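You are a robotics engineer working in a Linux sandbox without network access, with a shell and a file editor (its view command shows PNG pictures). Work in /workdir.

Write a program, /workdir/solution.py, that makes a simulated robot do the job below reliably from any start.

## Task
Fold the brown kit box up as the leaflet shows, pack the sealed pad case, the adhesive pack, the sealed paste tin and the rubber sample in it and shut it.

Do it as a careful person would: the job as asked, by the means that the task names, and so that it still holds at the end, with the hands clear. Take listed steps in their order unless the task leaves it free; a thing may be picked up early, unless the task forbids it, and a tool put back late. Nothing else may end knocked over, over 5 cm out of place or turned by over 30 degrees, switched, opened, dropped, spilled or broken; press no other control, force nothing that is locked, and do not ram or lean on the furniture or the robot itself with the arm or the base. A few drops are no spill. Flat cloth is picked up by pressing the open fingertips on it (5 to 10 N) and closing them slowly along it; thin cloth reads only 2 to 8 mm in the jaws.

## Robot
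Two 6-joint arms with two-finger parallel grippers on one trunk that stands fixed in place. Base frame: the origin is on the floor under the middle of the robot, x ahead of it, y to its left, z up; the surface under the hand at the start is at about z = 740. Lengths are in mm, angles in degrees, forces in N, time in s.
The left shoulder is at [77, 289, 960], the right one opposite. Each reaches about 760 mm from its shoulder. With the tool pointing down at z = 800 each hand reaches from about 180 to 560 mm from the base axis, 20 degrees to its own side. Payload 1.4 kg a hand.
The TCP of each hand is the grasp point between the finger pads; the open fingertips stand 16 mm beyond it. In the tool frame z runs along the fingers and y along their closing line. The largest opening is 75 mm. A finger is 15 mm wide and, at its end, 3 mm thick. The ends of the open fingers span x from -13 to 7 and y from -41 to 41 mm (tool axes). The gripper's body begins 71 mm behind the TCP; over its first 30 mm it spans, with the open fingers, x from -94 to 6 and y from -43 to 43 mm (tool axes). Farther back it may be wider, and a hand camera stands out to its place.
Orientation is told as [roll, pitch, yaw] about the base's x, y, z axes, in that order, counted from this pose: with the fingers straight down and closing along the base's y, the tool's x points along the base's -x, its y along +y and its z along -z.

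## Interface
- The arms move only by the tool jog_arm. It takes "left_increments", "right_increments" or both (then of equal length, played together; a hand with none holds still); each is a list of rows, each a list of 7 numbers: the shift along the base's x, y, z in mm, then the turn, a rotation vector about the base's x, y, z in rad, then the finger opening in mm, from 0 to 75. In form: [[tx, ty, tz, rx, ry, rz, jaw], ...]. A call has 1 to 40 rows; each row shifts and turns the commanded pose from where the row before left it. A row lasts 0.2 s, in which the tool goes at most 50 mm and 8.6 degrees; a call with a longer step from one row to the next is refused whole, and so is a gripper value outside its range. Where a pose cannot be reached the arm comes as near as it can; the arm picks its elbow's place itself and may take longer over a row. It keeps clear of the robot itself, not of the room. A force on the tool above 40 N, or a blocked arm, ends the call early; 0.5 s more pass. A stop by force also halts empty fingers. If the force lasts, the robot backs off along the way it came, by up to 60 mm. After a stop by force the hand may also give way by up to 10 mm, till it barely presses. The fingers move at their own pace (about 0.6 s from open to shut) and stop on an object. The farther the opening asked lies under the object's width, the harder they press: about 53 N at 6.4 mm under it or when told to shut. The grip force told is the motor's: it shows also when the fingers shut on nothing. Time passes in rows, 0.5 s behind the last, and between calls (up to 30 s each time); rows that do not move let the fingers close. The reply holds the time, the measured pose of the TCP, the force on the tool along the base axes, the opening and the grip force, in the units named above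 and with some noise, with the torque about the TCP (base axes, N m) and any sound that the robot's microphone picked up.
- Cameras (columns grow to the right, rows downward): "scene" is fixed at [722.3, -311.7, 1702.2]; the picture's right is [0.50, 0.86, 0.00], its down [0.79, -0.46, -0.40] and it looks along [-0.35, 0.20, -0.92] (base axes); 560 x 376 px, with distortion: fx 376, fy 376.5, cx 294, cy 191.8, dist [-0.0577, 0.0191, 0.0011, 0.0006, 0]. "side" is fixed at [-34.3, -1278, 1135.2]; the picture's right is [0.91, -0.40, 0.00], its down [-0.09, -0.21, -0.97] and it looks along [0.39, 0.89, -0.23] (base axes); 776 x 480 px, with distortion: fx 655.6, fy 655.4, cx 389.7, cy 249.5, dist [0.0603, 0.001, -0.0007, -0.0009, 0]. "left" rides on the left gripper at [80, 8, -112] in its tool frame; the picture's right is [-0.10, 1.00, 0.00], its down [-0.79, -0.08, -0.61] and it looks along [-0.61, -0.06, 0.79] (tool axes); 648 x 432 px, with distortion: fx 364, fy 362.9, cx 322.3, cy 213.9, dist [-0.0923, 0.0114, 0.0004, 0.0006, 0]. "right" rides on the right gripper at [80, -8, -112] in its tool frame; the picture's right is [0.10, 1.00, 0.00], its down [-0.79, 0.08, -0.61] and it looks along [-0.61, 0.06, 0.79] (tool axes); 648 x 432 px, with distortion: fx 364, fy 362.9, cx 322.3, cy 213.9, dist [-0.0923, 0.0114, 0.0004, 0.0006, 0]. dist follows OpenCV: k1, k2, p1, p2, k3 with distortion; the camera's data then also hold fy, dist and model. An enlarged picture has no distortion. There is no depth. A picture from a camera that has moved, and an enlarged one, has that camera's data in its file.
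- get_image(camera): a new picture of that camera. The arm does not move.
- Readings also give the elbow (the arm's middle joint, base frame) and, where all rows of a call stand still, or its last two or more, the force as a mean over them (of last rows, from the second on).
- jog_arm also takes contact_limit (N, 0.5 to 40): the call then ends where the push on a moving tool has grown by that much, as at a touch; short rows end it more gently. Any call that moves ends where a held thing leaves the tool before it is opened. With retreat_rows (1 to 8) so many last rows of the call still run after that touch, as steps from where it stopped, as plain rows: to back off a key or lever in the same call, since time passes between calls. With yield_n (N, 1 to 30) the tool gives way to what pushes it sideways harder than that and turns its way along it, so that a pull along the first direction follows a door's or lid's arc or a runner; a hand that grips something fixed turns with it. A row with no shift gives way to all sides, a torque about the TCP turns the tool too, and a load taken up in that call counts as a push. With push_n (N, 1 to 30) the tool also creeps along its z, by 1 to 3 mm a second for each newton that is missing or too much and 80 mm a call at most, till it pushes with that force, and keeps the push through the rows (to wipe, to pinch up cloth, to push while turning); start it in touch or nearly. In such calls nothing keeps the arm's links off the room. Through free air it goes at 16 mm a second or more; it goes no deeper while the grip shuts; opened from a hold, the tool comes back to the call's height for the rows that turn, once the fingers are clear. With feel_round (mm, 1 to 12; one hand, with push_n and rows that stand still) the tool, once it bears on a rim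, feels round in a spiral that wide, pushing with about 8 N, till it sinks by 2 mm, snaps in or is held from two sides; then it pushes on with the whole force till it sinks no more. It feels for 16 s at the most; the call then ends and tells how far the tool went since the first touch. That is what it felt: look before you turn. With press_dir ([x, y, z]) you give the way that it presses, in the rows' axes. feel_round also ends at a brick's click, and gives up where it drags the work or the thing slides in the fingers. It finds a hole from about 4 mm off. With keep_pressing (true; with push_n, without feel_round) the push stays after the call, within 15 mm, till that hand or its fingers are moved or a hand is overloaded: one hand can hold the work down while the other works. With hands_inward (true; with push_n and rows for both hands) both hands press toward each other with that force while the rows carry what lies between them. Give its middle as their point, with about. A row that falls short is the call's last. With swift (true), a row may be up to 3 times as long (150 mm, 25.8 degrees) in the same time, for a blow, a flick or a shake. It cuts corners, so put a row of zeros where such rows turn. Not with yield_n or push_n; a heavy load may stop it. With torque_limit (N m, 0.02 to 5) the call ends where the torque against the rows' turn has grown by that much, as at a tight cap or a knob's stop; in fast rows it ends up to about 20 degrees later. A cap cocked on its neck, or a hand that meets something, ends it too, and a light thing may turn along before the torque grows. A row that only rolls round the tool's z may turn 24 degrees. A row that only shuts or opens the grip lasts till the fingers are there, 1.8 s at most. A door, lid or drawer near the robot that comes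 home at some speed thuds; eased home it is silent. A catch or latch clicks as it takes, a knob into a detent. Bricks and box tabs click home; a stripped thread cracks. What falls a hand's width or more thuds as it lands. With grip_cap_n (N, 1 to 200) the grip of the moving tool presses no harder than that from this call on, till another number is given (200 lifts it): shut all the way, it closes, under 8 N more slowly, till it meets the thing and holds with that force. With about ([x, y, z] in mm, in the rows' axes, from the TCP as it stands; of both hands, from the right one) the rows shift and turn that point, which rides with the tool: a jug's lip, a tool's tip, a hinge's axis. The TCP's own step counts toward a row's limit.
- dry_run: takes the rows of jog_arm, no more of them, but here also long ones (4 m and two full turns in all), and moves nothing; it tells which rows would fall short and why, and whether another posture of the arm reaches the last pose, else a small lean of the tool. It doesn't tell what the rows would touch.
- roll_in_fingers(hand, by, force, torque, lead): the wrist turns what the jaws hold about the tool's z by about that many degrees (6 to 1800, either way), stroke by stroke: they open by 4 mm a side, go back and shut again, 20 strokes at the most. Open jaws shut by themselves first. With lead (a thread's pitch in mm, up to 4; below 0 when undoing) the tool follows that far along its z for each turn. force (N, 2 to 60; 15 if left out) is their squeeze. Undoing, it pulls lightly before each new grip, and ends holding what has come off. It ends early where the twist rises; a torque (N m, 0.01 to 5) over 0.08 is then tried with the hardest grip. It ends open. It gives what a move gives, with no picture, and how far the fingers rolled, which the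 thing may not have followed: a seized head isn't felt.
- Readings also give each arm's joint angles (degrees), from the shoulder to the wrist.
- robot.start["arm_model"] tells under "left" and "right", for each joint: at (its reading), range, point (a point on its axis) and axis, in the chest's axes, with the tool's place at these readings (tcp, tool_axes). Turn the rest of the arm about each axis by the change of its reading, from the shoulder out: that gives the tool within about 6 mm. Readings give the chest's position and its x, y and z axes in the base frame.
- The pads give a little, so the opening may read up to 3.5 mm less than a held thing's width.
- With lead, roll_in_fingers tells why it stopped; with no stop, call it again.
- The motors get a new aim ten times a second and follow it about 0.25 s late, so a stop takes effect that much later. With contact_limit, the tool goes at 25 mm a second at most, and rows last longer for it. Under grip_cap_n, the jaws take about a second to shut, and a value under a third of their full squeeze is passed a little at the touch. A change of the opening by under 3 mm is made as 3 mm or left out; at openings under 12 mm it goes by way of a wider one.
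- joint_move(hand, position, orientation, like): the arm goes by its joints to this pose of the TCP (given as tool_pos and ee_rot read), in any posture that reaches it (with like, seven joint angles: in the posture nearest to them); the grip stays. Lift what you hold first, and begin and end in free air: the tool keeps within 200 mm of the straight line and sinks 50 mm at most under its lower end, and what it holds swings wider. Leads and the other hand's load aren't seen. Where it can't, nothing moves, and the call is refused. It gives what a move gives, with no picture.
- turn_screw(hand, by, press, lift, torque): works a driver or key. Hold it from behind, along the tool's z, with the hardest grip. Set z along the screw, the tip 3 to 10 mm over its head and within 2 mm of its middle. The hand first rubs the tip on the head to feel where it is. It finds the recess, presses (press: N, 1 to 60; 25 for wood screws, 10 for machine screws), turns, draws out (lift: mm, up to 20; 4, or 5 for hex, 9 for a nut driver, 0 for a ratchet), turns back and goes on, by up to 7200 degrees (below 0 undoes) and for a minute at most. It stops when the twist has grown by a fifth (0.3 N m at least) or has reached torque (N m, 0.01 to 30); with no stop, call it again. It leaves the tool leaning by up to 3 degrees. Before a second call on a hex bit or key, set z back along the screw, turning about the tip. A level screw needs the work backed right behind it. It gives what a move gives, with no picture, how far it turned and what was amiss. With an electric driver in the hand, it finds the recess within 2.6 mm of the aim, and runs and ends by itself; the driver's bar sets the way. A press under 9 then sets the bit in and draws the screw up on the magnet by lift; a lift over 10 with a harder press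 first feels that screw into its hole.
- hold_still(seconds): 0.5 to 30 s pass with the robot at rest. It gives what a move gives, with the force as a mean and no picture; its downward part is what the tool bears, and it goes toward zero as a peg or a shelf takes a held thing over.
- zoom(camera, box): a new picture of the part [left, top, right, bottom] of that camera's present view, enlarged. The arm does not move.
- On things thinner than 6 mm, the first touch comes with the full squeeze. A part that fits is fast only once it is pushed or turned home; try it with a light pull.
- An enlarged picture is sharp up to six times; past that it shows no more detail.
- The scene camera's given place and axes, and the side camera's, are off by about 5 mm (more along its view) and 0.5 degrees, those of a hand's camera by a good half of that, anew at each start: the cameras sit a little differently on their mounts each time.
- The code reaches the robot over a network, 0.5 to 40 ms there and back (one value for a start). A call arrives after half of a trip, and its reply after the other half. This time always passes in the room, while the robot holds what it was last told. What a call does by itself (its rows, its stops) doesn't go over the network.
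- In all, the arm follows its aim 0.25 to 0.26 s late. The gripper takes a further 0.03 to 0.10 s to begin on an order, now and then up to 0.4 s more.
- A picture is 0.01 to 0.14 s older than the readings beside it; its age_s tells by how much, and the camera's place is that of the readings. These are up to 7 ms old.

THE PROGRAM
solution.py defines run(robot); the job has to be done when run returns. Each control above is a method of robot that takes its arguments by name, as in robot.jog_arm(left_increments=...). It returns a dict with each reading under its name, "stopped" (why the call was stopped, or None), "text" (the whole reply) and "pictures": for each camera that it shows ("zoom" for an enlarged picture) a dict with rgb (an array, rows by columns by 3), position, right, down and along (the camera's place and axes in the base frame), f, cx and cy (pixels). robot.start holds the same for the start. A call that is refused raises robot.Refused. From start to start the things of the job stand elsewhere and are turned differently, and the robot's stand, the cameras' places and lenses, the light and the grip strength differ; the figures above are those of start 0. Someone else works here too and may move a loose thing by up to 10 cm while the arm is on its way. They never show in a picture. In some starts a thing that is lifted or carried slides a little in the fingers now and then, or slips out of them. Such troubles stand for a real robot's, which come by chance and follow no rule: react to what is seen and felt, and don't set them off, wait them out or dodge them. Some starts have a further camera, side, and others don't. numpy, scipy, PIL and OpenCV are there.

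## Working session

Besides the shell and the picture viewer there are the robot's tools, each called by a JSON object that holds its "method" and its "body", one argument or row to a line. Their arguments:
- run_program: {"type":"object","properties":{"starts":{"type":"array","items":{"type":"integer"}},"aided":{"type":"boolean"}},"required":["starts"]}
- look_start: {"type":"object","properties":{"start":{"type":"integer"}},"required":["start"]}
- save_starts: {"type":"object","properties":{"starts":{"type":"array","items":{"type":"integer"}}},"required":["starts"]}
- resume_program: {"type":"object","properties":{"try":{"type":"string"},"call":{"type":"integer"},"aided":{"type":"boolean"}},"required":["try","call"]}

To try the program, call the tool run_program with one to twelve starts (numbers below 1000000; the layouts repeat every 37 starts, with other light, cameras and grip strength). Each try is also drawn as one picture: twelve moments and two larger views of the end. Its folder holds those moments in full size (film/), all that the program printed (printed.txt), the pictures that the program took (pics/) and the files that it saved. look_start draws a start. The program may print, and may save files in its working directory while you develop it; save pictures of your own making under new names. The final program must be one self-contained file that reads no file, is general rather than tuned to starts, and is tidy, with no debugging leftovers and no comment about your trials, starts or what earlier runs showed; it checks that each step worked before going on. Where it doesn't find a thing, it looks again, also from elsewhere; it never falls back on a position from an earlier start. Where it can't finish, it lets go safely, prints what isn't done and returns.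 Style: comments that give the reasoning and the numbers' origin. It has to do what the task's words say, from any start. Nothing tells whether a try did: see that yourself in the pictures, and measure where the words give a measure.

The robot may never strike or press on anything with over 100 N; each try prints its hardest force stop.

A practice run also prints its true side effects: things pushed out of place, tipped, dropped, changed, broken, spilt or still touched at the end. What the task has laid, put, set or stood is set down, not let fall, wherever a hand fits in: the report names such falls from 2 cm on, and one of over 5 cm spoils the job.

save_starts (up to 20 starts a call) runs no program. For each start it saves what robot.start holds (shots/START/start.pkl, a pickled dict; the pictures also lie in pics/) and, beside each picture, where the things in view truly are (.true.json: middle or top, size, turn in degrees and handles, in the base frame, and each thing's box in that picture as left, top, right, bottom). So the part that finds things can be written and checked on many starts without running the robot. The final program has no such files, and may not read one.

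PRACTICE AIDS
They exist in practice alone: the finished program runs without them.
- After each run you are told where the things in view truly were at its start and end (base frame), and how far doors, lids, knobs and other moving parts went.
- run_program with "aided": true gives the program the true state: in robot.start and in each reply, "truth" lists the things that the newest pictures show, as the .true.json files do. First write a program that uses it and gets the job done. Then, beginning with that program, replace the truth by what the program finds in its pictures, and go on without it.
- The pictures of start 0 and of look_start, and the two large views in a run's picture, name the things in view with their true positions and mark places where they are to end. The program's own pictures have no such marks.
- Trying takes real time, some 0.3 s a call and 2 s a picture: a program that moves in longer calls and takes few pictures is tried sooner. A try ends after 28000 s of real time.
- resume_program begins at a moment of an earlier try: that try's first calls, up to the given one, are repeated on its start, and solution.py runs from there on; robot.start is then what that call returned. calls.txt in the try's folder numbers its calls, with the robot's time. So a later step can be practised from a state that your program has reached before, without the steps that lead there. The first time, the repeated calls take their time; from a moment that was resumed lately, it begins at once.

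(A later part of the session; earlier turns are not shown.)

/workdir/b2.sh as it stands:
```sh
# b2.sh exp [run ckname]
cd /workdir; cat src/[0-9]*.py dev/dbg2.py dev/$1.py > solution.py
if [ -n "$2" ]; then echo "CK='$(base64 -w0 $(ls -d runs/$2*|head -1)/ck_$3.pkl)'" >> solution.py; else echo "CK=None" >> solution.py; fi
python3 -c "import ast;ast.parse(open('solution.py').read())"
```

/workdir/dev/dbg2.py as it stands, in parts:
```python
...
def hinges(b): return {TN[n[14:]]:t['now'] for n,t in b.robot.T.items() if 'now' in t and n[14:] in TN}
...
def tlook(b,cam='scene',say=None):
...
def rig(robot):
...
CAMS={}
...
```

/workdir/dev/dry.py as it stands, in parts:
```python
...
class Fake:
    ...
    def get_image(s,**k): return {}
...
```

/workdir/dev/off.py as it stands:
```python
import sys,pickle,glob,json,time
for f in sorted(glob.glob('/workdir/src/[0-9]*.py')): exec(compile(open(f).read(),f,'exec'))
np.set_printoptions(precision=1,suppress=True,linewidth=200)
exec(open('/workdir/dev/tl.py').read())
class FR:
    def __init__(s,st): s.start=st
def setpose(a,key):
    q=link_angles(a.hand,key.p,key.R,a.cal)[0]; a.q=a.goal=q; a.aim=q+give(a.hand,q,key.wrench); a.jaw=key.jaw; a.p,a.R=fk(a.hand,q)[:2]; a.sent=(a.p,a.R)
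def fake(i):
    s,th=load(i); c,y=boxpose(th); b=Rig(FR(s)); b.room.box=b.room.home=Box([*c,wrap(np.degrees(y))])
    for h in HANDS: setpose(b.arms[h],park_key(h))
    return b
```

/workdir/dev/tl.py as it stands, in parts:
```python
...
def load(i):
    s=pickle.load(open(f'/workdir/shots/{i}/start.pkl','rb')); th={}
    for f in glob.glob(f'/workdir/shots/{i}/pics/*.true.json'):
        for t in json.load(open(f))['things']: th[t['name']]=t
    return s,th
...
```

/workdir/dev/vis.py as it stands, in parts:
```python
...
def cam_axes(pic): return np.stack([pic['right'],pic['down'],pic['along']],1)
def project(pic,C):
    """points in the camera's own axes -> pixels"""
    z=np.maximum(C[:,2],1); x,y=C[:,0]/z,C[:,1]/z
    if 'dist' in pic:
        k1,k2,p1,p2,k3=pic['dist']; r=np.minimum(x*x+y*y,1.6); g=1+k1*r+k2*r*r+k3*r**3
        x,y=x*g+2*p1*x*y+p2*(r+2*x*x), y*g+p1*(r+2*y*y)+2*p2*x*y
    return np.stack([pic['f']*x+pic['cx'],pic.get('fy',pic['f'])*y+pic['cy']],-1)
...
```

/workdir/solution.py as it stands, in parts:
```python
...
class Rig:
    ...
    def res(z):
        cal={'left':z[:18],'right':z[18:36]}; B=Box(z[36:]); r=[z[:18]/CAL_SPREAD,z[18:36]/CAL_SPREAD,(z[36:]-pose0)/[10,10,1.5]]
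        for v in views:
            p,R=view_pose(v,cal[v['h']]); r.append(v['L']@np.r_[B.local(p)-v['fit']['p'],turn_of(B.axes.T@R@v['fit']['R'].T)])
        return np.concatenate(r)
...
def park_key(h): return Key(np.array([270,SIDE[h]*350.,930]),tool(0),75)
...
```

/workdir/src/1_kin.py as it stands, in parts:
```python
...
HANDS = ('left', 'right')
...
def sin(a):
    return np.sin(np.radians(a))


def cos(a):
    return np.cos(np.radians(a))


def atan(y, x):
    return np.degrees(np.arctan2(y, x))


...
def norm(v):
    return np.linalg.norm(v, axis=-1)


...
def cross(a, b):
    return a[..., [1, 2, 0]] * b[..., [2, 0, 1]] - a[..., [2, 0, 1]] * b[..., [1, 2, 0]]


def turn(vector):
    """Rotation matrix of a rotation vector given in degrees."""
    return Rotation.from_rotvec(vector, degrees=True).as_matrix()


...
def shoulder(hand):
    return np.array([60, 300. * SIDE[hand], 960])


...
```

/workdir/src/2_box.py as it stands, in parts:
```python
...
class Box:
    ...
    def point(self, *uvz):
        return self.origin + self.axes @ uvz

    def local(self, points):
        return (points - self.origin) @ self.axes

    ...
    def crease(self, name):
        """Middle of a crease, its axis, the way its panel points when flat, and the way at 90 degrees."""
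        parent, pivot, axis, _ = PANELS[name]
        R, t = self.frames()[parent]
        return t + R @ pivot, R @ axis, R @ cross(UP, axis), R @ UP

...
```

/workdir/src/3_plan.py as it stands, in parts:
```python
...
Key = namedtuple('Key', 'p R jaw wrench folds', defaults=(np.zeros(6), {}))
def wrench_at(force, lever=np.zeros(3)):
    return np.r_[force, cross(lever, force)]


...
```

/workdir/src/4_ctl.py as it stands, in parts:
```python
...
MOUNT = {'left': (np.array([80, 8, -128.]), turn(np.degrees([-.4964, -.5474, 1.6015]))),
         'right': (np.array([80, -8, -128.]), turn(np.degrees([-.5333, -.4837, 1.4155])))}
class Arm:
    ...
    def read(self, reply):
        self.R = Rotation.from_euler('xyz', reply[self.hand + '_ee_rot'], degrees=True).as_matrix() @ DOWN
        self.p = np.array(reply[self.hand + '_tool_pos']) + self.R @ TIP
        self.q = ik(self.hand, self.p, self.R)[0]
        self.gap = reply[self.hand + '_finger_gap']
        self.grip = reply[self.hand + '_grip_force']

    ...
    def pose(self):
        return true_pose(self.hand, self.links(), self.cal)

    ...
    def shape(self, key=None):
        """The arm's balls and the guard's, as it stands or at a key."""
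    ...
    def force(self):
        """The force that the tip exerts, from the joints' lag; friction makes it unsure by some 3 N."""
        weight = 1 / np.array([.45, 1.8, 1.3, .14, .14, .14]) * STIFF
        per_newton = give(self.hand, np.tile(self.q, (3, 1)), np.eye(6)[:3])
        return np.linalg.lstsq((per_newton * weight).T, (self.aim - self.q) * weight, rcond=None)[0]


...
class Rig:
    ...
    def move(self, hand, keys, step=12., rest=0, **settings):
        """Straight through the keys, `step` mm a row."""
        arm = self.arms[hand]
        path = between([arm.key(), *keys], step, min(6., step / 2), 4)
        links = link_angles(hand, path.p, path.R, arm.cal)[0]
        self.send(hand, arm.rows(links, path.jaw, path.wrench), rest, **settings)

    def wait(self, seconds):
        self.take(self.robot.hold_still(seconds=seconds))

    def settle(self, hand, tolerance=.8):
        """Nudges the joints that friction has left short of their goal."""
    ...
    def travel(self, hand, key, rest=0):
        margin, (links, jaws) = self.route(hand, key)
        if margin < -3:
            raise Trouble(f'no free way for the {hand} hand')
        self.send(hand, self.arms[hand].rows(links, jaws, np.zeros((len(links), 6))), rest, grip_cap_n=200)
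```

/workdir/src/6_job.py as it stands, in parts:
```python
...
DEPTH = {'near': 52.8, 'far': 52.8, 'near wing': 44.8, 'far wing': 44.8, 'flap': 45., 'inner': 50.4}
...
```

View /workdir/start0/pics/000_scene.png

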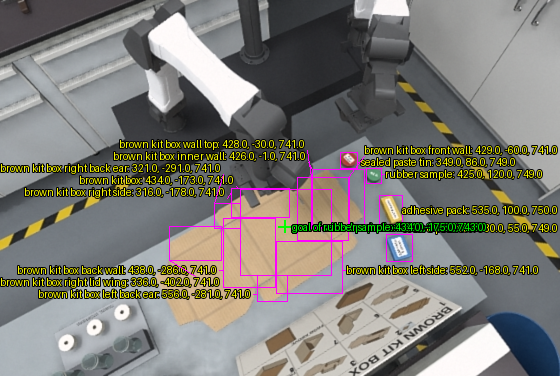

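```bash
cd /workdir; for r in runs/037*; do echo $r; cat $r/printed.txt | cut -c1-170; done; cat runs/036*/printed.txt | cut -c1-200 | head -30; cat dev/x4.py
```

```text
runs/037_start16
cal res 0.9 [ 397.7 -192.     0.2]
CK cal 26
near (0, 1, 15, 30) r-1.9 F20 | r-2.1 F19 gap69/70 g9 | r29 F18 gap49 g0 a0/43 set 0 [-2.5  0.7  0.2]
near (0, 1, 28, 30) r-2.7 F18 | r-2.4 F18 gap67/70 g10 | r29 F17 gap50 g0 a3/43 set 3 [-0.4 -0.   0. ]
far (0, -1, 0, 30) r-2.4 F16 | r-2.3 F16 gap69/70 g11 | r29 F9 gap50 g0 a9/43 set 9 [0.4 0.4 0.2]
inner (0, 1, 0, 30) r-2.1 F16 | r-2.1 F16 gap71/70 g10 | r29 F8 gap56 g0 a3/45 set 3 [ 0.2 -0.4 -0.3]
inner (0, 1, 0, 30) r-1.6 F13 | r-1.2 F14 gap60/70 g10 | r29 F7 gap30 g0 a6/45 set 6 [ 0.2 -3.4  0.2]
nw (0, -1, 0, 30) r-1.6 F18 | r-1.5 F17 gap69/70 g9 | r29 F15 gap54 g0 a10/51 set 10 [-0.8 -0.2  0.2]
fw (0, 1, 0, 30) r-2.2 F17 | r-2.5 F17 gap66/70 g14 | r28 F9 gap46 g0 a4/51 set 4 [ 1.6 -0.7  0.2]
real 112.77742314338684
runs/037_start3
cal res 0.7 [403.3 -80.7  -2.7]
CK cal 26
near (0, 1, 0, 30) r-1.9 F19 | r-1.3 F18 gap60/70 g8 | r28 F11 gap0 g0 a10/43 set 10 [-1.   0.9 -0.4]
far (70, -1, 0, 30) r-2.5 F17 | r-2.1 F17 gap67/70 g10 | r28 F7 gap50 g0 a4/43 set 4 [-0.6  0.6  0.2]
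inner (-15, 1, -15, 24) r-2.3 F18 | r-2.2 F18 gap69/70 g9 | r24 F6 gap57 g0 a0/37 set 0 [ 0.  -2.6 -0.2]
inner (-15, 1, -15, 24) r-2.4 F17 | r-2.5 F17 gap69/70 g8 | r24 F9 gap52 g0 a0/37 set 0 [ 0.  -2.4  0.2]
nw (30, 1, 15, 30) r-1.8 F14 | r-1.4 F15 gap57/70 g7 | r31 F14 gap32 g0 a1/51 set 1 [-0.4  0.1 -0.2]
nw (30, 1, 15, 30) r-2.2 F16 | r-1.3 F14 gap57/70 g6 | r32 F13 gap37 g0 a14/52 set 14 [ 2.5 -1.   0.5]
fw (0, 1, 0, 30) r-2.4 F19 | r-2.2 F18 gap67/70 g9 | r28 F7 gap48 g0 a0/51 set 0 [ 0.6 -0.1  0.3]
fw (0, 1, 0, 30) r-2.3 F19 | r-1.9 F19 gap63/70 g9 | r27 F7 gap29 g0 a3/51 set 3 [-3.  -1.  -0.6]
real 132.8649184703827
runs/037_start34
cal res 0.8 [ 397.1 -181.4   -0.1]
CK cal 26
near (0, 1, 0, 30) r-2.2 F19 | r-2.0 F17 gap66/70 g9 | r30 F14 gap56 g0 a13/43 set 13 [ 1.6  0.2 -0.2]
far (0, -1, 0, 30) r-2.1 F16 | r-2.3 F16 gap70/70 g13 | r29 F10 gap49 g0 a10/43 set 10 [ 3.6  1.4 -0.3]
inner (0, 1, 0, 30) r-1.9 F15 | r-2.0 F14 gap71/70 g11 | r28 F7 gap61 g0 a9/45 set 3 [ 0.2 -2.6  0. ]
inner (0, 1, 0, 30) r-2.4 F15 | r-2.5 F14 gap74/70 g9 | r27 F8 gap52 g0 a9/45 set 9 [ 0.6  1.6 -0.2]
nw (0, 1, 0, 30) r-1.6 F14 | r-1.1 F16 gap59/70 g6 | r29 F8 gap0 g9 a15/51 set 15 [-1.5  0.4 -0.5]
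fw (0, 1, 0, 30) r-2.1 F16 | r-2.3 F16 gap70/70 g12 | r28 F8 gap56 g0 a9/51 set 9 [ 0.5 -0.5  0.1]
real 105.45517921447754
 t51 [0.1 0.1 0. ] tilt 0 
near (0, 1, 15, 30) m9: [r-2.6 gap75 g0 F16/11 a0] [r-3.8 gap68 g7 F11/12 a0] [r7.8 gap65 g0 F21/17 a0]14 [r17.2 gap36 g0 F15/14 a0]28 [r26.4 gap12 g0 F12/12 a0]42
   t71 [-8.2  1.8  0.6] tilt 0 
near (0, 1, 15, 30) m4: [r-2.5 gap75 g0 F16/12 a0] [r-3.7 gap59 g8 F15/11 a1] [r8.6 gap55 g9 F19/16 a11]14 [r19.0 gap37 g0 F14/15 a1]28 [r27.9 gap0 g33 F11/10 a1]42
   t90 [-11.2   1.8   1.3] tilt 0 
near (0, 1, 15, 30) m2: [r-2.7 gap75 g0 F15/9 a1] [r-3.4 gap59 g7 F14/12 a3] [r8.6 gap55 g8 F18/16 a16]15 [r20.3 gap49 g12 F15/17 a22]29 [r31.1 gap49 g12 F14/15 a33]43
   t105 [-10.4   2.2   1. ] tilt 0 near=9
near (0, 1, 15, 45) m2: [r0.1 gap75 g0 F15/9 a9] [r0.8 gap67 g6 F17/15 a10] [r12.5 gap60 g5 F16/14 a24]24 [r23.9 gap53 g5 F14/13 a34]39 [r35.4 gap49 g5 F9/13 a41]53 [r45.8 gap46 g8 F10/13 a51]67
   t124 [-0.4  2.8 -0.2] tilt 0 near=22
CK near 77
far (0, 1, 0, 30) m6: [r-2.4 gap73 g0 F15/16 a0] [r-2.9 gap58 g14 F16/16 a0] [r8.4 gap57 g8 F19/13 a13]14 [r18.6 gap43 g0 F14/10 a1]28 [r26.5 gap0 g8 F9/6 a1]42
   t147 [ 1.   1.2 -0.8] tilt 0 near=22
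far (0, 1, 0, 30) m5: [r-2.3 gap75 g0 F16/14 a1] [r-2.8 gap60 g10 F17/16 a1] [r8.3 gap59 g7 F18/15 a14]15 [r17.8 gap37 g0 F16/12 a2]29 [r27.1 gap12 g0 F10/8 a2]43
   t163 [ 5.8  0.6 -1.5] tilt 0 near=22 far=2
far (70, 1, 0, 30) m2: [r-2.4 gap75 g0 F16/14 a2] [r-2.8 gap60 g8 F18/17 a2] [r8.9 gap54 g3 F14/14 a12]17 [r18.0 gap31 g0 F11/13 a2]31 [r27.0 gap10 g0 F6/7 a2]45
   t181 [ 5.8  0.1 -2. ] tilt 0 near=22 far=2
far (70, 1, 0, 30) m3: [r-2.4 gap75 g0 F15/16 a2] [r-2.9 gap59 g7 F16/17 a2] [r8.8 gap53 g0 F14/13 a3]17 [r17.6 gap30 g0 F12/11 a2]31 [r26.5 gap3 g0 F10/8 a2]45
   t198 [ 7.5 -1.3 -2.3] tilt 0 near=22 far=2
CK far 128
def state(b,h,name):
    A=b.arms[h]; p,R=A.pose(); o,ax,out,up=b.room.box.crease(name); e=R[:,1]*np.sign(R[:,1]@out); i=p-e*A.gap/2-o
    return ' [r%.1f i%.0f,%.1f gap%.1f g%.0f F%.0f a%.0f]'%(atan(e@up,e@out),-i@out,i@up+1.5,A.gap,A.grip,A.force()[2],hinges(b)[name])
def run(robot):
    b=rig(robot); b.travel('left',park_key('left')); h='right'
    for name,flip,lean,press,cap in (('far',-1,0,8,20),('near',1,0,6,20),('near',1,15,6,20)):
        tlook(b,say='')
        origin,axis,out,up=b.room.box.crease(name)
        def key(roll,press,height=0,jaw=66,share=.5):
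            closing=cos(roll)*out+sin(roll)*up; y,z=flip*closing,sin(roll)*out-cos(roll)*up; R=turn(lean*y)@np.stack([cross(y,z),y,z],1)
            lever=(-7 if lean else 0)*R[:,0]-24*closing
            return Key(origin+3*out+1.5*up-lever+height*up,R,jaw,wrench_at(-press*up,lever+share*48*closing))
        b.travel(h,key(-2.6,0,25)); b.move(h,[key(-2.6,0,4)],rest=1); b.settle(h); b.move(h,[key(-2.6,1,-2),key(-2.6,press)],4,rest=1); s=name+state(b,h,name)
        for i in range(2): b.move(h,[key(-2.6,press,jaw=0)],4,rest=4,grip_cap_n=cap); s+=state(b,h,name)
        if b.arms[h].gap>40:
            for roll in (10,22,34): b.move(h,[key(roll,press,jaw=0,share=0)],8,rest=1,grip_cap_n=cap); s+=state(b,h,name)
            b.move(h,[key(34,press,jaw=70,share=0),key(0,0,3,jaw=70)],8,rest=1)
        print(s); b.move(h,[key(0,0,40,jaw=70)])
    tlook(b,say='')
```

```bash
cd /workdir; cat dev/mont.py; cat >> dev/dbg2.py <<'EOF'
def zoom_tool(b,h,pt,half):
    mp,mR=MOUNT[h]; C=(np.array(pt,float)-mp-b.arms[h].cal[6:9])@mR
    if h not in CAMS: CAMS[h]=b.robot.get_image(camera=h)['pictures'][h]
    pic=CAMS[h]; u,v=project(pic,C[None])[0]; w=half*pic['f']/C[2]; a=pic['rgb'].shape[0]/pic['rgb'].shape[1]
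    return b.robot.zoom(camera=h,box=[float(u-w),float(v-w*a),float(u+w),float(v+w*a)])['pictures']['zoom']
def state(b,h,name):
    A=b.arms[h]; p,R=A.pose(); o,ax,out,up=b.room.box.crease(name); e=R[:,1]*np.sign(R[:,1]@out); i=p-e*A.gap/2-o; k=p+e*A.gap/2-o
    return '[t%.1f r%.1f i%.0f,%.1f o%.1f gap%.1f g%.0f F%.0f a%.1f]'%(b.robot.t,atan(e@up,e@out),-i@out,i@up+1.5,k@up+1.5,A.gap,A.grip,-A.force()[2],hinges(b)[name])
EOF
cat > dev/x6.py <<'EOF'
def run(robot):
    b=rig(robot); b.travel('left',park_key('left')); h='right'; A=b.arms[h]
    for name,flip,press,cap in (('far',-1,22,12),('near wing',-1,22,12)):
        tlook(b)
        origin,axis,out,up=b.room.box.crease(name); inset=70.5-DEPTH[name]
        def key(roll,press,height=0,jaw=75,share=0.,gap=75):
            closing=cos(roll)*out+sin(roll)*up; y,z=flip*closing,sin(roll)*out-cos(roll)*up; R=np.stack([cross(y,z),y,z],1)
            lever=-gap/2*closing
            return Key(origin-inset*out+1.5*up-lever+height*up+(75-gap)/2*out*0,R,jaw,wrench_at(-press*up,lever+share*gap*closing))
        def show(): zoom_tool(b,h,[3,flip*A.gap/2,-3],16); print(state(b,h,name))
        b.travel(h,key(-2.4,0,25)); b.move(h,[key(-2.4,0,4)],rest=1); b.settle(h); b.robot.get_image(camera=h); b.move(h,[key(-2.4,1,-2,share=.5),key(-2.4,press,share=.1)],4,rest=1); show()
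        b.move(h,[key(-2.4,press,share=.1,jaw=0)],4,rest=6,grip_cap_n=cap); show()
        for roll in (5,11,17):
            b.move(h,[key(roll,press,jaw=0,gap=72)],8,rest=1,grip_cap_n=cap); show()
            if roll<17: b.wait(3); show()
        b.wait(3); show()
        b.move(h,[key(17,10),key(0,0,3),key(0,0,40)],8,rest=1,grip_cap_n=200)
    tlook(b,say='')
EOF
sh b2.sh x6 029 cal
```

```text
import cv2,glob,sys,numpy as np,os
# usage: mont.py pattern cols width [indices]
d=sorted(glob.glob('/workdir/runs/*'))[-1] if not os.environ.get('RUN') else glob.glob('/workdir/runs/'+os.environ['RUN']+'*')[0]
f=sorted(glob.glob(d+'/'+sys.argv[1]),key=lambda x:[int(t) if t.isdigit() else t for t in __import__('re').split(r'(\d+)',x)]); cols=int(sys.argv[2]); w=int(sys.argv[3])
if len(sys.argv)>4: f=eval('f['+sys.argv[4]+']') if ':' in sys.argv[4] else [f[int(i)] for i in sys.argv[4].split(',')]
ims=[]
for x in f:
    a=cv2.imread(x); a=cv2.resize(a,(w,int(w*0.64)),interpolation=cv2.INTER_AREA); cv2.putText(a,os.path.basename(x)[:-4],(3,14),0,0.45,(0,255,255),1); ims.append(a)
while len(ims)%cols: ims.append(ims[0]*0)
cv2.imwrite('/tmp/m.png',np.vstack([np.hstack(ims[i:i+cols]) for i in range(0,len(ims),cols)]))
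print(d,len(f))
```

{"method": "resume_program", "body": {
  "try": "029_start16",
  "call": 26,
  "aided": true
}}

```text
start 16: the program ran to its end; ended at 125 s after 53 calls; force stops 0; side effects: none; picture: runs/038_start16/film.png
truly, at the start (base frame, mm): brown kit box middle [397.0, -194.0, 741.0], turned 180.0 degrees; sealed pad case middle [445.0, 61.0, 749.0], turned 17.0 degrees; brown kit box inside top [397.0, -196.0, 743.0], turned 180.0 degrees; adhesive pack middle [576.0, 88.0, 750.0], turned 80.0 degrees; sealed paste tin middle [350.0, 85.0, 749.0], turned 73.0 degrees; rubber sample middle [282.0, 67.0, 749.0], turned 94.0 degrees; brown kit box right side middle [279.0, -194.0, 741.0], turned to 0.0 degrees (shut 90.0, open 0.0); brown kit box back wall middle [396.0, -308.0, 741.0], turned to -0.0 degrees (shut 90.0, open 0.0); brown kit box right back ear middle [278.0, -306.0, 741.0], turned to 0.0 degrees (shut 90.0, open 0.0); brown kit box front wall middle [397.0, -81.0, 741.0], turned to -0.0 degrees (shut 90.0, open 0.0); brown kit box right front ear middle [279.0, -81.0, 741.0], turned to -0.0 degrees (shut 90.0, open 0.0); brown kit box wall top middle [397.0, -51.0, 741.0], turned to -0.0 degrees (shut 90.0, open 0.0); brown kit box left side middle [515.0, -195.0, 741.0], turned to 0.0 degrees (shut 90.0, open 0.0); brown kit box inner wall middle [397.0, -22.0, 741.0], turned to -0.0 degrees (shut 90.0, open 0.0); brown kit box left back ear middle [514.0, -307.0, 741.0], turned to 0.0 degrees (shut 90.0, open 0.0); brown kit box left front ear middle [515.0, -82.0, 741.0], turned to -0.0 degrees (shut 90.0, open 0.0)
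truly, at the end (base frame, mm): brown kit box middle [409.0, -183.0, 742.0], turned -177.0 degrees; sealed pad case middle [445.0, 61.0, 749.0], turned 17.0 degrees; brown kit box inside top [409.0, -185.0, 743.0], turned -177.0 degrees; adhesive pack middle [576.0, 88.0, 750.0], turned 80.0 degrees; sealed paste tin middle [350.0, 85.0, 749.0], turned 73.0 degrees; rubber sample middle [282.0, 67.0, 749.0], turned 94.0 degrees; brown kit box right lid wing middle [313.0, -413.0, 741.0], turned to 0.0 degrees (shut 90.0, open 0.0); brown kit box lid middle [420.0, -404.0, 741.0], turned to 0.0 degrees (shut 90.0, open 0.0); brown kit box right back ear middle [297.0, -302.0, 742.0], turned to 0.1 degrees (shut 90.0, open 0.0); brown kit box lid flap middle [425.0, -508.0, 742.0], turned to 0.2 degrees (shut 90.0, open 0.0); brown kit box back wall middle [415.0, -297.0, 742.0], turned to -0.0 degrees (shut 90.0, open 0.0); bored stopper middle [380.0, -618.0, 762.0], turned -90.0 degrees; brown kit box left lid wing middle [528.0, -402.0, 742.0], turned to 0.0 degrees (shut 90.0, open 0.0); ageing tube middle [465.0, -618.0, 803.0], turned -90.0 degrees; brown kit box right side middle [291.0, -189.0, 742.0], turned to 0.0 degrees (shut 90.0, open 0.0); bored stopper middle [380.0, -688.0, 762.0], turned -90.0 degrees
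truly, parts that move: brown kit box right side turns from 90 (shut) to 0 (open) degrees: 0 at the start, 0 to 0 on the way, 0 at the end; brown kit box back wall turns from 90 (shut) to 0 (open) degrees: -0 at the start, -0 to 0.1 on the way, -0 at the end; brown kit box right back ear turns from 90 (shut) to 0 (open) degrees: 0 at the start, 0 to 0.1 on the way, 0.1 at the end; brown kit box front wall turns from 90 (shut) to 0 (open) degrees: -0 at the start, -0 to -0 on the way, 0 at the end; brown kit box right front ear turns from 90 (shut) to 0 (open) degrees: -0 at the start, -0 to -0 on the way, -0 at the end; brown kit box wall top turns from 90 (shut) to 0 (open) degrees: -0 at the start, -0 to -0 on the way, -0 at the end; brown kit box left side turns from 90 (shut) to 0 (open) degrees: 0 at the start, 0 to 25.2 on the way, 8.7 at the end; brown kit box inner wall turns from 90 (shut) to 0 (open) degrees: -0 at the start, -0 to -0 on the way, -0 at the end
[t61.9 r-2.7 i20,0.5 o-3.0 gap74.6 g0 F20 a0.0]
[t68.8 r-2.4 i15,-0.2 o-3.0 gap68.5 g10 F20 a0.0]
[t70.0 r4.9 i16,0.7 o6.6 gap68.2 g8 F15 a9.9]
[t73.5 r5.1 i16,0.7 o6.8 gap68.2 g8 F15 a10.0]
[t75.2 r11.1 i17,1.2 o14.1 gap67.2 g13 F15 a17.7]
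[t78.8 r11.1 i17,1.2 o14.1 gap67.2 g12 F15 a17.8]
[t80.0 r16.7 i17,1.1 o20.3 gap66.6 g8 F13 a25.1]
[t83.5 r16.8 i17,1.1 o20.4 gap66.6 g8 F14 a25.2]
[t100.8 r-2.6 i26,6.0 o2.6 gap74.6 g0 F21 a-0.2]
[t107.6 r0.5 i-26,2.5 o2.5 gap0.0 g6 F19 a-0.0]
[t108.8 r8.9 i-24,2.1 o2.1 gap0.0 g6 F21 a-0.0]
[t112.3 r9.0 i-24,2.1 o2.1 gap0.0 g6 F21 a-0.0]
[t113.5 r14.9 i-24,2.4 o2.4 gap0.0 g6 F18 a-0.0]
[t117.1 r15.0 i-24,2.4 o2.4 gap0.0 g6 F18 a-0.0]
[t118.3 r20.5 i-23,2.5 o2.5 gap0.0 g6 F14 a-0.0]
[t121.8 r20.6 i-23,2.5 o2.5 gap0.0 g6 F14 a-0.0]
 t125 [12.5 11.   3.1] tilt 0 far=9
```

```bash
cd /workdir; python3 dev/mont.py 'pics/*zoom.png' 3 480 0,1,2,3,4,5,6,7,8
```

```text
/workdir/runs/038_start16 9
```

View /tmp/m.png

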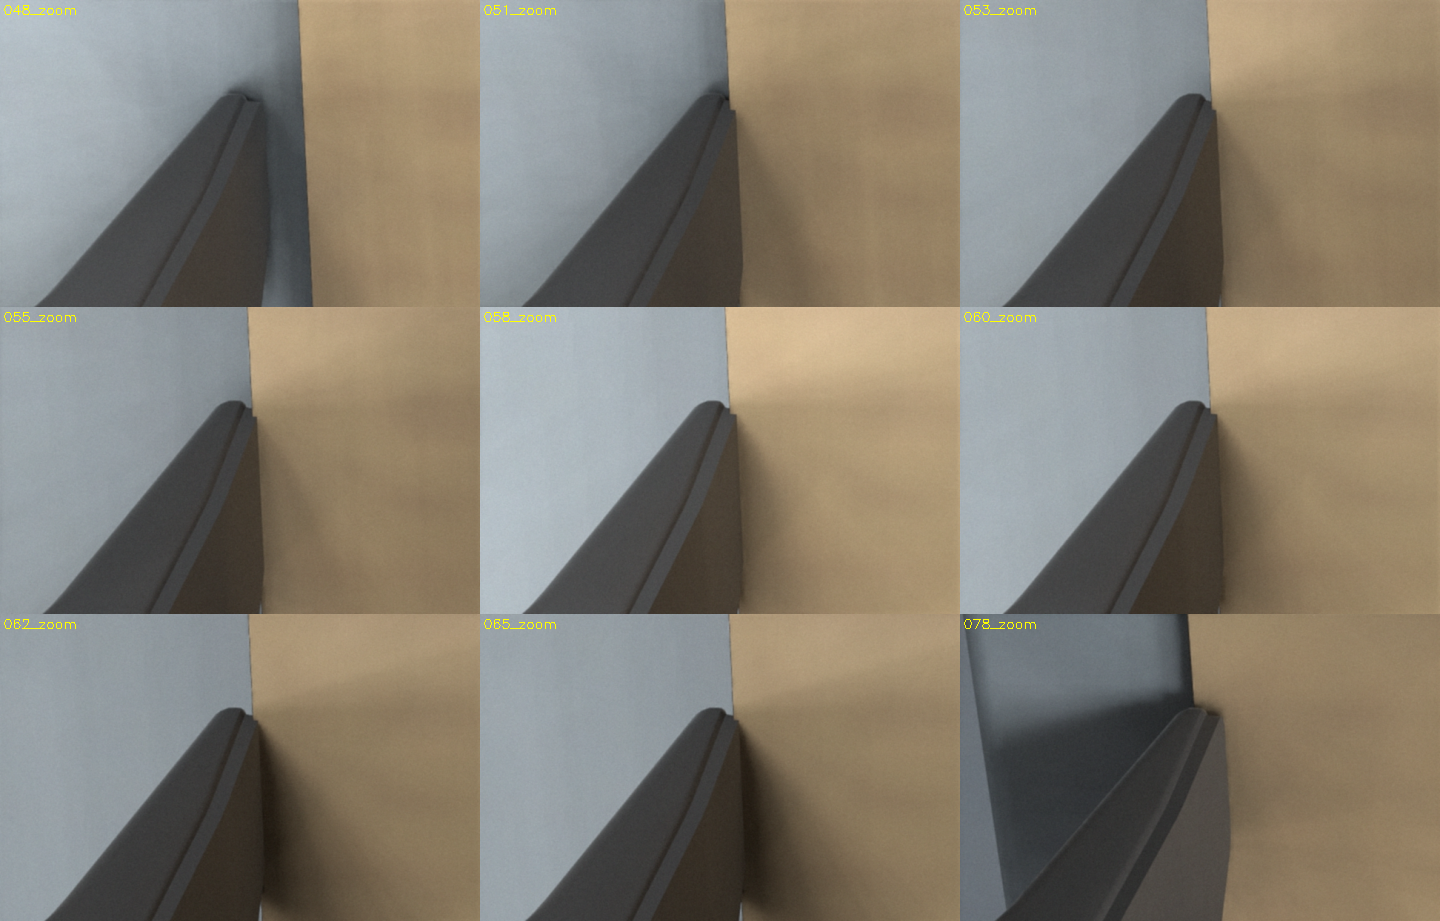

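```bash
cd /workdir
cat dev/tl.py; cat > /tmp/a.py <<'EOF'
exec(open('/workdir/dev/off.py').read())
for i in range(37):
    b=fake(i); B=b.room.box; s,th=load(i)
    d=lambda h,u,v:norm((B.point(u,v,0)-shoulder(h))[:2])
    it=[B.local(np.array(th[n]['centre'])) for n in ('sealed pad case','adhesive pack','sealed paste tin','rubber sample') if n in th]
    print(i,B.pose.round(),'L front %.0f farfront %.0f item %.0f| R far %.0f farfront %.0f front %.0f flap %.0f farwing %.0f'%(d('left',0,86),d('left',91,86),max(d('left',*p[:2]) for p in it),d('right',100,0),d('right',91,86),d('right',0,86),d('right',0,-320),d('right',100,-237)),' '.join('%.0f,%.0f'%tuple(p[:2]) for p in it))
EOF
python3 /tmp/a.py
```

```text
import pickle,json,glob,numpy as np,cv2,sys
sys.path.insert(0,'/workdir/dev')
def load(i):
    s=pickle.load(open(f'/workdir/shots/{i}/start.pkl','rb')); th={}
    for f in glob.glob(f'/workdir/shots/{i}/pics/*.true.json'):
        for t in json.load(open(f))['things']: th[t['name']]=t
    return s,th
def boxpose(th):
    b=th['brown kit box']; c=np.array(b['centre'][:2])
    d=np.array(th['brown kit box wall top']['centre'][:2])-np.array(th['brown kit box back wall']['centre'][:2])
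    return c,np.arctan2(d[1],d[0])-np.pi/2
0 [ 434. -173.    2.] L front 536 farfront 600 item 620| R far 492 farfront 510 front 427 flap 432 farwing 495 205,220 112,269 -75,262 2,293
1 [ 487. -228.   19.] L front 599 farfront 639 item 668| R far 532 farfront 518 front 427 flap 581 farwing 611 205,196 147,296 305,237 27,315
2 [ 380. -113.   11.] L front 447 farfront 501 item 424| R far 466 farfront 488 front 407 flap 402 farwing 464 126,243 149,307 -30,274 48,321
3 [410. -85.  -3.] L front 464 farfront 540 item 572| R far 496 farfront 535 front 465 flap 347 farwing 437 -54,283 77,311 -137,202 187,243
4 [ 342. -186.    9.] L front 483 farfront 528 item 534| R far 402 farfront 417 front 335 flap 387 farwing 429 -3,278 260,267 87,271 191,166
5 [ 395. -190.  -15.] L front 541 farfront 619 item 589| R far 440 farfront 476 front 406 flap 322 farwing 398 -34,263 66,358 -134,248 126,264
6 [435. -67. -14.] L front 487 farfront 573 item 580| R far 516 farfront 567 front 507 flap 306 farwing 414 -9,307 125,304 81,374 -116,300
7 [ 404. -225.  -10.] L front 568 farfront 639 item 565| R far 446 farfront 471 front 392 flap 377 farwing 439 42,241 -140,258 120,317 -27,232
8 [ 367. -127.  -18.] L front 480 farfront 561 item 464| R far 427 farfront 477 front 420 flap 248 farwing 340 41,287 -74,291 -193,232 -203,315
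9 [ 427. -192.   13.] L front 536 farfront 584 item 622| R far 482 farfront 485 front 397 flap 483 farwing 527 134,215 259,201 67,307 -3,248
10 [ 435. -178.   -4.] L front 547 farfront 619 item 641| R far 488 farfront 513 front 435 flap 402 farwing 472 -58,286 74,315 -36,367 214,307
11 [ 403. -174.  -35.] L front 562 farfront 652 item 582| R far 431 farfront 489 front 439 flap 211 farwing 316 -109,241 -23,438 -172,178 -56,334
12 [446. -69.   4.] L front 473 farfront 545 item 484| R far 541 farfront 571 front 494 flap 420 farwing 504 102,241 90,338 -2,323 -60,246
13 [ 413. -274.    7.] L front 597 farfront 644 item 588| R far 454 farfront 450 front 360 flap 489 farwing 520 140,201 -88,212 -106,277 51,259
14 [442. -72.  -9.] L front 489 farfront 571 item 578| R far 526 farfront 570 front 504 flap 344 farwing 444 23,252 143,319 -59,257 -137,256
15 [ 440. -104.   15.] L front 480 farfront 535 item 557| R far 526 farfront 538 front 453 flap 478 farwing 539 156,267 216,200 18,260 -3,342
16 [ 397. -194.   -0.] L front 529 farfront 592 item 558| R far 450 farfront 469 front 388 flap 398 farwing 455 47,255 178,283 -48,279 -116,261
17 [ 504. -156.   -3.] L front 581 farfront 657 item 673| R far 561 farfront 584 front 504 flap 462 farwing 541 57,264 11,346 -93,313 185,263
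18 [349. -91.   9.] L front 412 farfront 468 item 461| R far 448 farfront 478 front 403 flap 355 farwing 425 162,180 206,290 -19,257 65,350
19 [ 460. -237.  -30.] L front 641 farfront 729 item 636| R far 486 farfront 530 front 464 flap 319 farwing 413 -167,175 -118,284 -217,272 11,365
20 [ 418. -260.   -9.] L front 603 farfront 673 item 583| R far 457 farfront 475 front 392 flap 413 farwing 468 99,279 -138,265 5,250 -52,332
21 [ 432. -239.  -10.] L front 597 farfront 669 item 575| R far 473 farfront 494 front 413 flap 407 farwing 470 -53,295 76,257 -145,235 -154,311
22 [ 344. -228.   -1.] L front 526 farfront 583 item 550| R far 390 farfront 408 front 327 flap 371 farwing 414 -31,273 197,277 -98,353 112,347
23 [ 490. -192.    2.] L front 589 farfront 656 item 640| R far 542 farfront 554 front 469 flap 491 farwing 553 48,255 181,266 172,357 -42,255
24 [401. -66. -16.] L front 461 farfront 547 item 498| R far 484 farfront 538 front 483 flap 265 farwing 374 59,369 -102,281 -175,271 6,259
25 [ 510. -188.  -32.] L front 647 farfront 737 item 637| R far 538 farfront 589 front 529 flap 321 farwing 432 -79,240 -33,361 -175,154 -205,230
26 [ 443. -145.   -6.] L front 532 farfront 608 item 583| R far 503 farfront 535 front 460 flap 383 farwing 465 -43,257 143,294 52,249 -188,272
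27 [ 498. -229.  -24.] L front 653 farfront 739 item 603| R far 530 farfront 567 front 496 flap 379 farwing 471 -102,250 -14,343 -184,225 -247,291
28 [410. -86.   4.] L front 456 farfront 524 item 585| R far 501 farfront 532 front 456 flap 389 farwing 468 246,258 78,267 -61,249 -50,318
29 [475. -53.   4.] L front 489 farfront 564 item 606| R far 574 farfront 604 front 528 flap 442 farwing 531 105,245 207,282 -14,326 -20,241
30 [528. -64. -18.] L front 570 farfront 660 item 570| R far 599 farfront 649 front 588 flap 373 farwing 488 4,286 -108,254 -87,194 -178,185
31 [ 380. -146.   -4.] L front 486 farfront 556 item 553| R far 445 farfront 478 front 405 flap 339 farwing 412 20,238 -111,276 187,297 105,329
32 [ 421. -223.    3.] L front 564 farfront 621 item 557| R far 468 farfront 477 front 391 flap 451 farwing 499 90,246 181,322 3,306 -63,278
33 [ 395. -208.  -20.] L front 562 farfront 642 item 616| R far 433 farfront 472 front 403 flap 307 farwing 385 22,267 127,356 -140,245 -224,278
34 [ 414. -182.    0.] L front 531 farfront 596 item 456| R far 469 farfront 490 front 409 flap 408 farwing 469 37,248 -45,288 -124,306 65,350
35 [ 452. -202.  -18.] L front 594 farfront 676 item 660| R far 491 farfront 528 front 456 flap 356 farwing 441 -156,287 128,320 -154,176 -7,321
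36 [ 324. -185.   -5.] L front 483 farfront 545 item 564| R far 379 farfront 410 front 338 flap 312 farwing 367 70,287 217,246 -19,265 -111,173
```

```bash
cd /workdir; ls runs/038_start16/pics | head -50 | tr '\n' ' '; cat runs/038_start16/pics/075_right.json 2>/dev/null | head -c 900; python3 - <<'EOF'
import cv2,numpy as np
ims=[]
for i in (1,5,9,13,22,25,28,31,36):
    a=cv2.imread(f'/workdir/shots/{i}/pics/000_scene.png'); b=cv2.imread(f'/workdir/shots/{i}/pics/000_right.png')
    ims.append(np.hstack([cv2.resize(a,(330,220)),cv2.resize(b,(330,220))]))
ims.append(ims[0]*0)
cv2.imwrite('/tmp/m.png',np.vstack([np.hstack(ims[i:i+2]) for i in range(0,10,2)]))
EOF
```

```text
034_left.json 034_left.png 036_scene.json 036_scene.png 044_right.json 044_right.png 047_right.json 047_right.png 048_zoom.json 048_zoom.png 051_zoom.json 051_zoom.png 053_zoom.json 053_zoom.png 055_zoom.json 055_zoom.png 058_zoom.json 058_zoom.png 060_zoom.json 060_zoom.png 062_zoom.json 062_zoom.png 065_zoom.json 065_zoom.png 067_scene.json 067_scene.png 076_right.json 076_right.png 078_zoom.json 078_zoom.png 081_zoom.json 081_zoom.png 083_zoom.json 083_zoom.png 085_zoom.json 085_zoom.png 088_zoom.json 088_zoom.png 090_zoom.json 090_zoom.png 092_zoom.json 092_zoom.png 095_zoom.json 095_zoom.png 097_scene.json 097_scene.png 
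```

View /tmp/m.png

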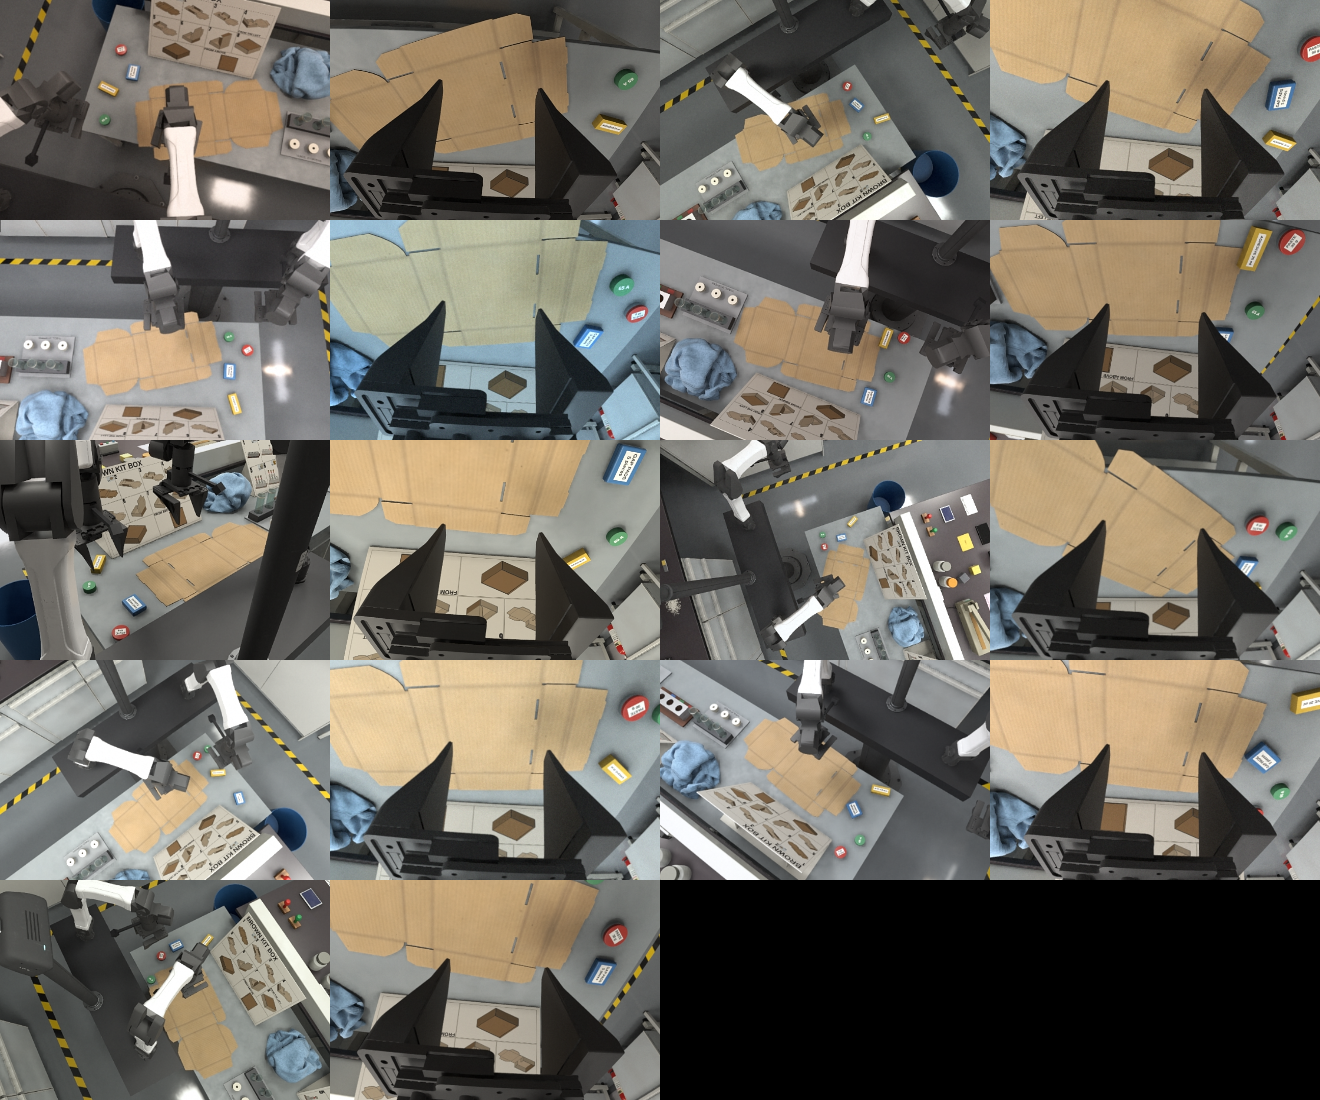

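```bash
cd /workdir; cat > /tmp/a.py <<'EOF'
exec(open('/workdir/dev/off.py').read())
out=[]
for i in range(37):
    s,th=load(i); b=fake(i); B=b.room.box; row=[]
    for cam in ('scene','right','left'):
        pic=s['pictures'][cam]; f=cv2.GaussianBlur(pic['rgb'].astype(np.float32),(0,0),1.2)+4
        L=np.log(f); rb=L[...,0]-L[...,2]; gm=L[...,1]-(L[...,0]+L[...,2])/2; br=f.mean(-1)
        def at(P):
            q=project(pic,(P-pic['position'])@cam_axes(pic)); ok=(q[:,0]>0)&(q[:,1]>0)&(q[:,0]<f.shape[1]-1)&(q[:,1]<f.shape[0]-1); q=q[ok].astype(int); k=br[q[:,1],q[:,0]]>80; q=q[k]
            return np.median([rb[q[:,1],q[:,0]],gm[q[:,1],q[:,0]],br[q[:,1],q[:,0]]],1) if len(q)>20 else np.full(3,np.nan)
        rng=np.random.default_rng(0)
        c=at(np.array([B.point(*p,3) for p in rng.uniform([-70,-280],[70,170],(400,2))])); t=at(np.array([B.point(*p,0) for p in rng.uniform([-100,225],[150,330],(400,2))]))
        row+=[*t,*(c-t)[:2],c[2]]
    out.append(row)
o=np.array(out); np.set_printoptions(precision=2)
print('table rb gm br | card-table rb gm | card br'); 
for k in range(3): print(np.nanpercentile(o[:,6*k:6*k+6],[0,10,50,90,100],axis=0))
s,_=load(0); print(s['pictures']['right'].keys())
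# tips
def tips(pic):
    g=cv2.GaussianBlur(pic['rgb'].astype(np.float32).mean(-1),(0,0),.7); res=[]
    for sg in (1,-1):
        mp,mR=MOUNT[H]; q=project(pic,((np.array([6,sg*38.7,0])-mp-CAL[6:9])@(turn(CAL[9:12])@mR))[None])[0]; res.append(q)
    return np.array(res)
ims=[]
for run in ('037_start16','037_start3','037_start34'):
    st=pickle.load(open(f'runs/{run}/ck_cal.pkl','rb'))
    for H in HANDS:
        CAL=st['a'][H]['cal']; fn=sorted(glob.glob(f'runs/{run}/pics/*_{H}.png'))[1]; pic=json.load(open(fn[:-3]+'json')); pic['rgb']=cv2.imread(fn)
        print(run,H,CAL)
        for q in tips(pic):
            x,y=q.round().astype(int); c=cv2.resize(pic['rgb'][y-15:y+15,x-15:x+15],None,fx=7,fy=7,interpolation=cv2.INTER_CUBIC); cv2.circle(c,tuple(((q-[x-15,y-15]+.5)*7).astype(int).tolist()),3,(0,0,255),-1); ims.append(c)
cv2.imwrite('/tmp/m.png',np.vstack([np.hstack(ims[i:i+4]) for i in range(0,12,4)]))
EOF
python3 /tmp/a.py
```

```text
table rb gm br | card-table rb gm | card br
[[ -0.14  -0.   110.53   0.43   0.03 122.47]
 [ -0.08   0.   115.78   0.45   0.04 138.36]
 [ -0.01   0.02 136.     0.47   0.04 153.23]
 [  0.06   0.04 163.97   0.48   0.05 183.02]
 [  0.09   0.04 172.25   0.49   0.05 195.89]]
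[[ -0.6   -0.   109.44   0.33   0.03 127.48]
 [ -0.1    0.01 118.85   0.45   0.03 143.  ]
 [ -0.     0.02 140.22   0.47   0.04 161.87]
 [  0.07   0.04 163.48   0.48   0.05 184.97]
 [  0.12   0.1  182.96   0.49   0.05 208.39]]
[[ -0.08  -0.05 123.53   0.44   0.03 130.91]
 [ -0.07   0.   131.52   0.45   0.04 142.78]
 [ -0.01   0.02 154.53   0.46   0.04 155.79]
 [  0.07   0.03 169.03   0.48   0.05 175.92]
 [  0.12   0.05 177.93   0.48   0.05 197.92]]
dict_keys(['position', 'right', 'down', 'along', 'f', 'cx', 'cy', 'fy', 'dist', 'model', 'age_s', 'rgb'])
037_start16 left [ 0.21 -0.02  0.1  -1.37  2.09  2.36 -0.65 -0.19  1.81  0.14 -0.16  0.02 -7.13 -3.8  -2.93  0.22 -1.11 -0.05]
037_start16 right [ 0.08 -0.06 -0.19  1.43  0.42 -4.2   0.19 -0.38 -2.41  0.18 -0.22 -0.02  6.69  3.7  -1.89 -0.11 -0.48  0.02]
037_start3 left [ 0.18 -0.01 -0.03 -0.53  2.16  1.37 -2.43  3.55 -1.61 -0.1   0.04 -0.06 -9.65 -1.18 -0.16  0.34 -0.92 -0.04]
037_start3 right [-0.01 -0.    0.14  2.96  1.86  0.87 -2.17  1.8   5.76 -0.13 -0.21 -0.03  9.47  1.07 -4.5  -0.17 -0.8  -0.  ]
037_start34 left [ 0.2   0.22  0.59  2.12 -0.05  1.65 -0.57 -0.92  0.57 -0.14  0.08  0.03 -1.55 -0.65 -2.7   0.3  -1.35 -0.05]
037_start34 right [ 0.17 -0.33  0.19  4.41 -0.78  4.19 -0.32 -2.89  0.94  0.22 -0.06  0.09  1.72  0.57 -5.31  0.23 -0.61  0.04]
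```

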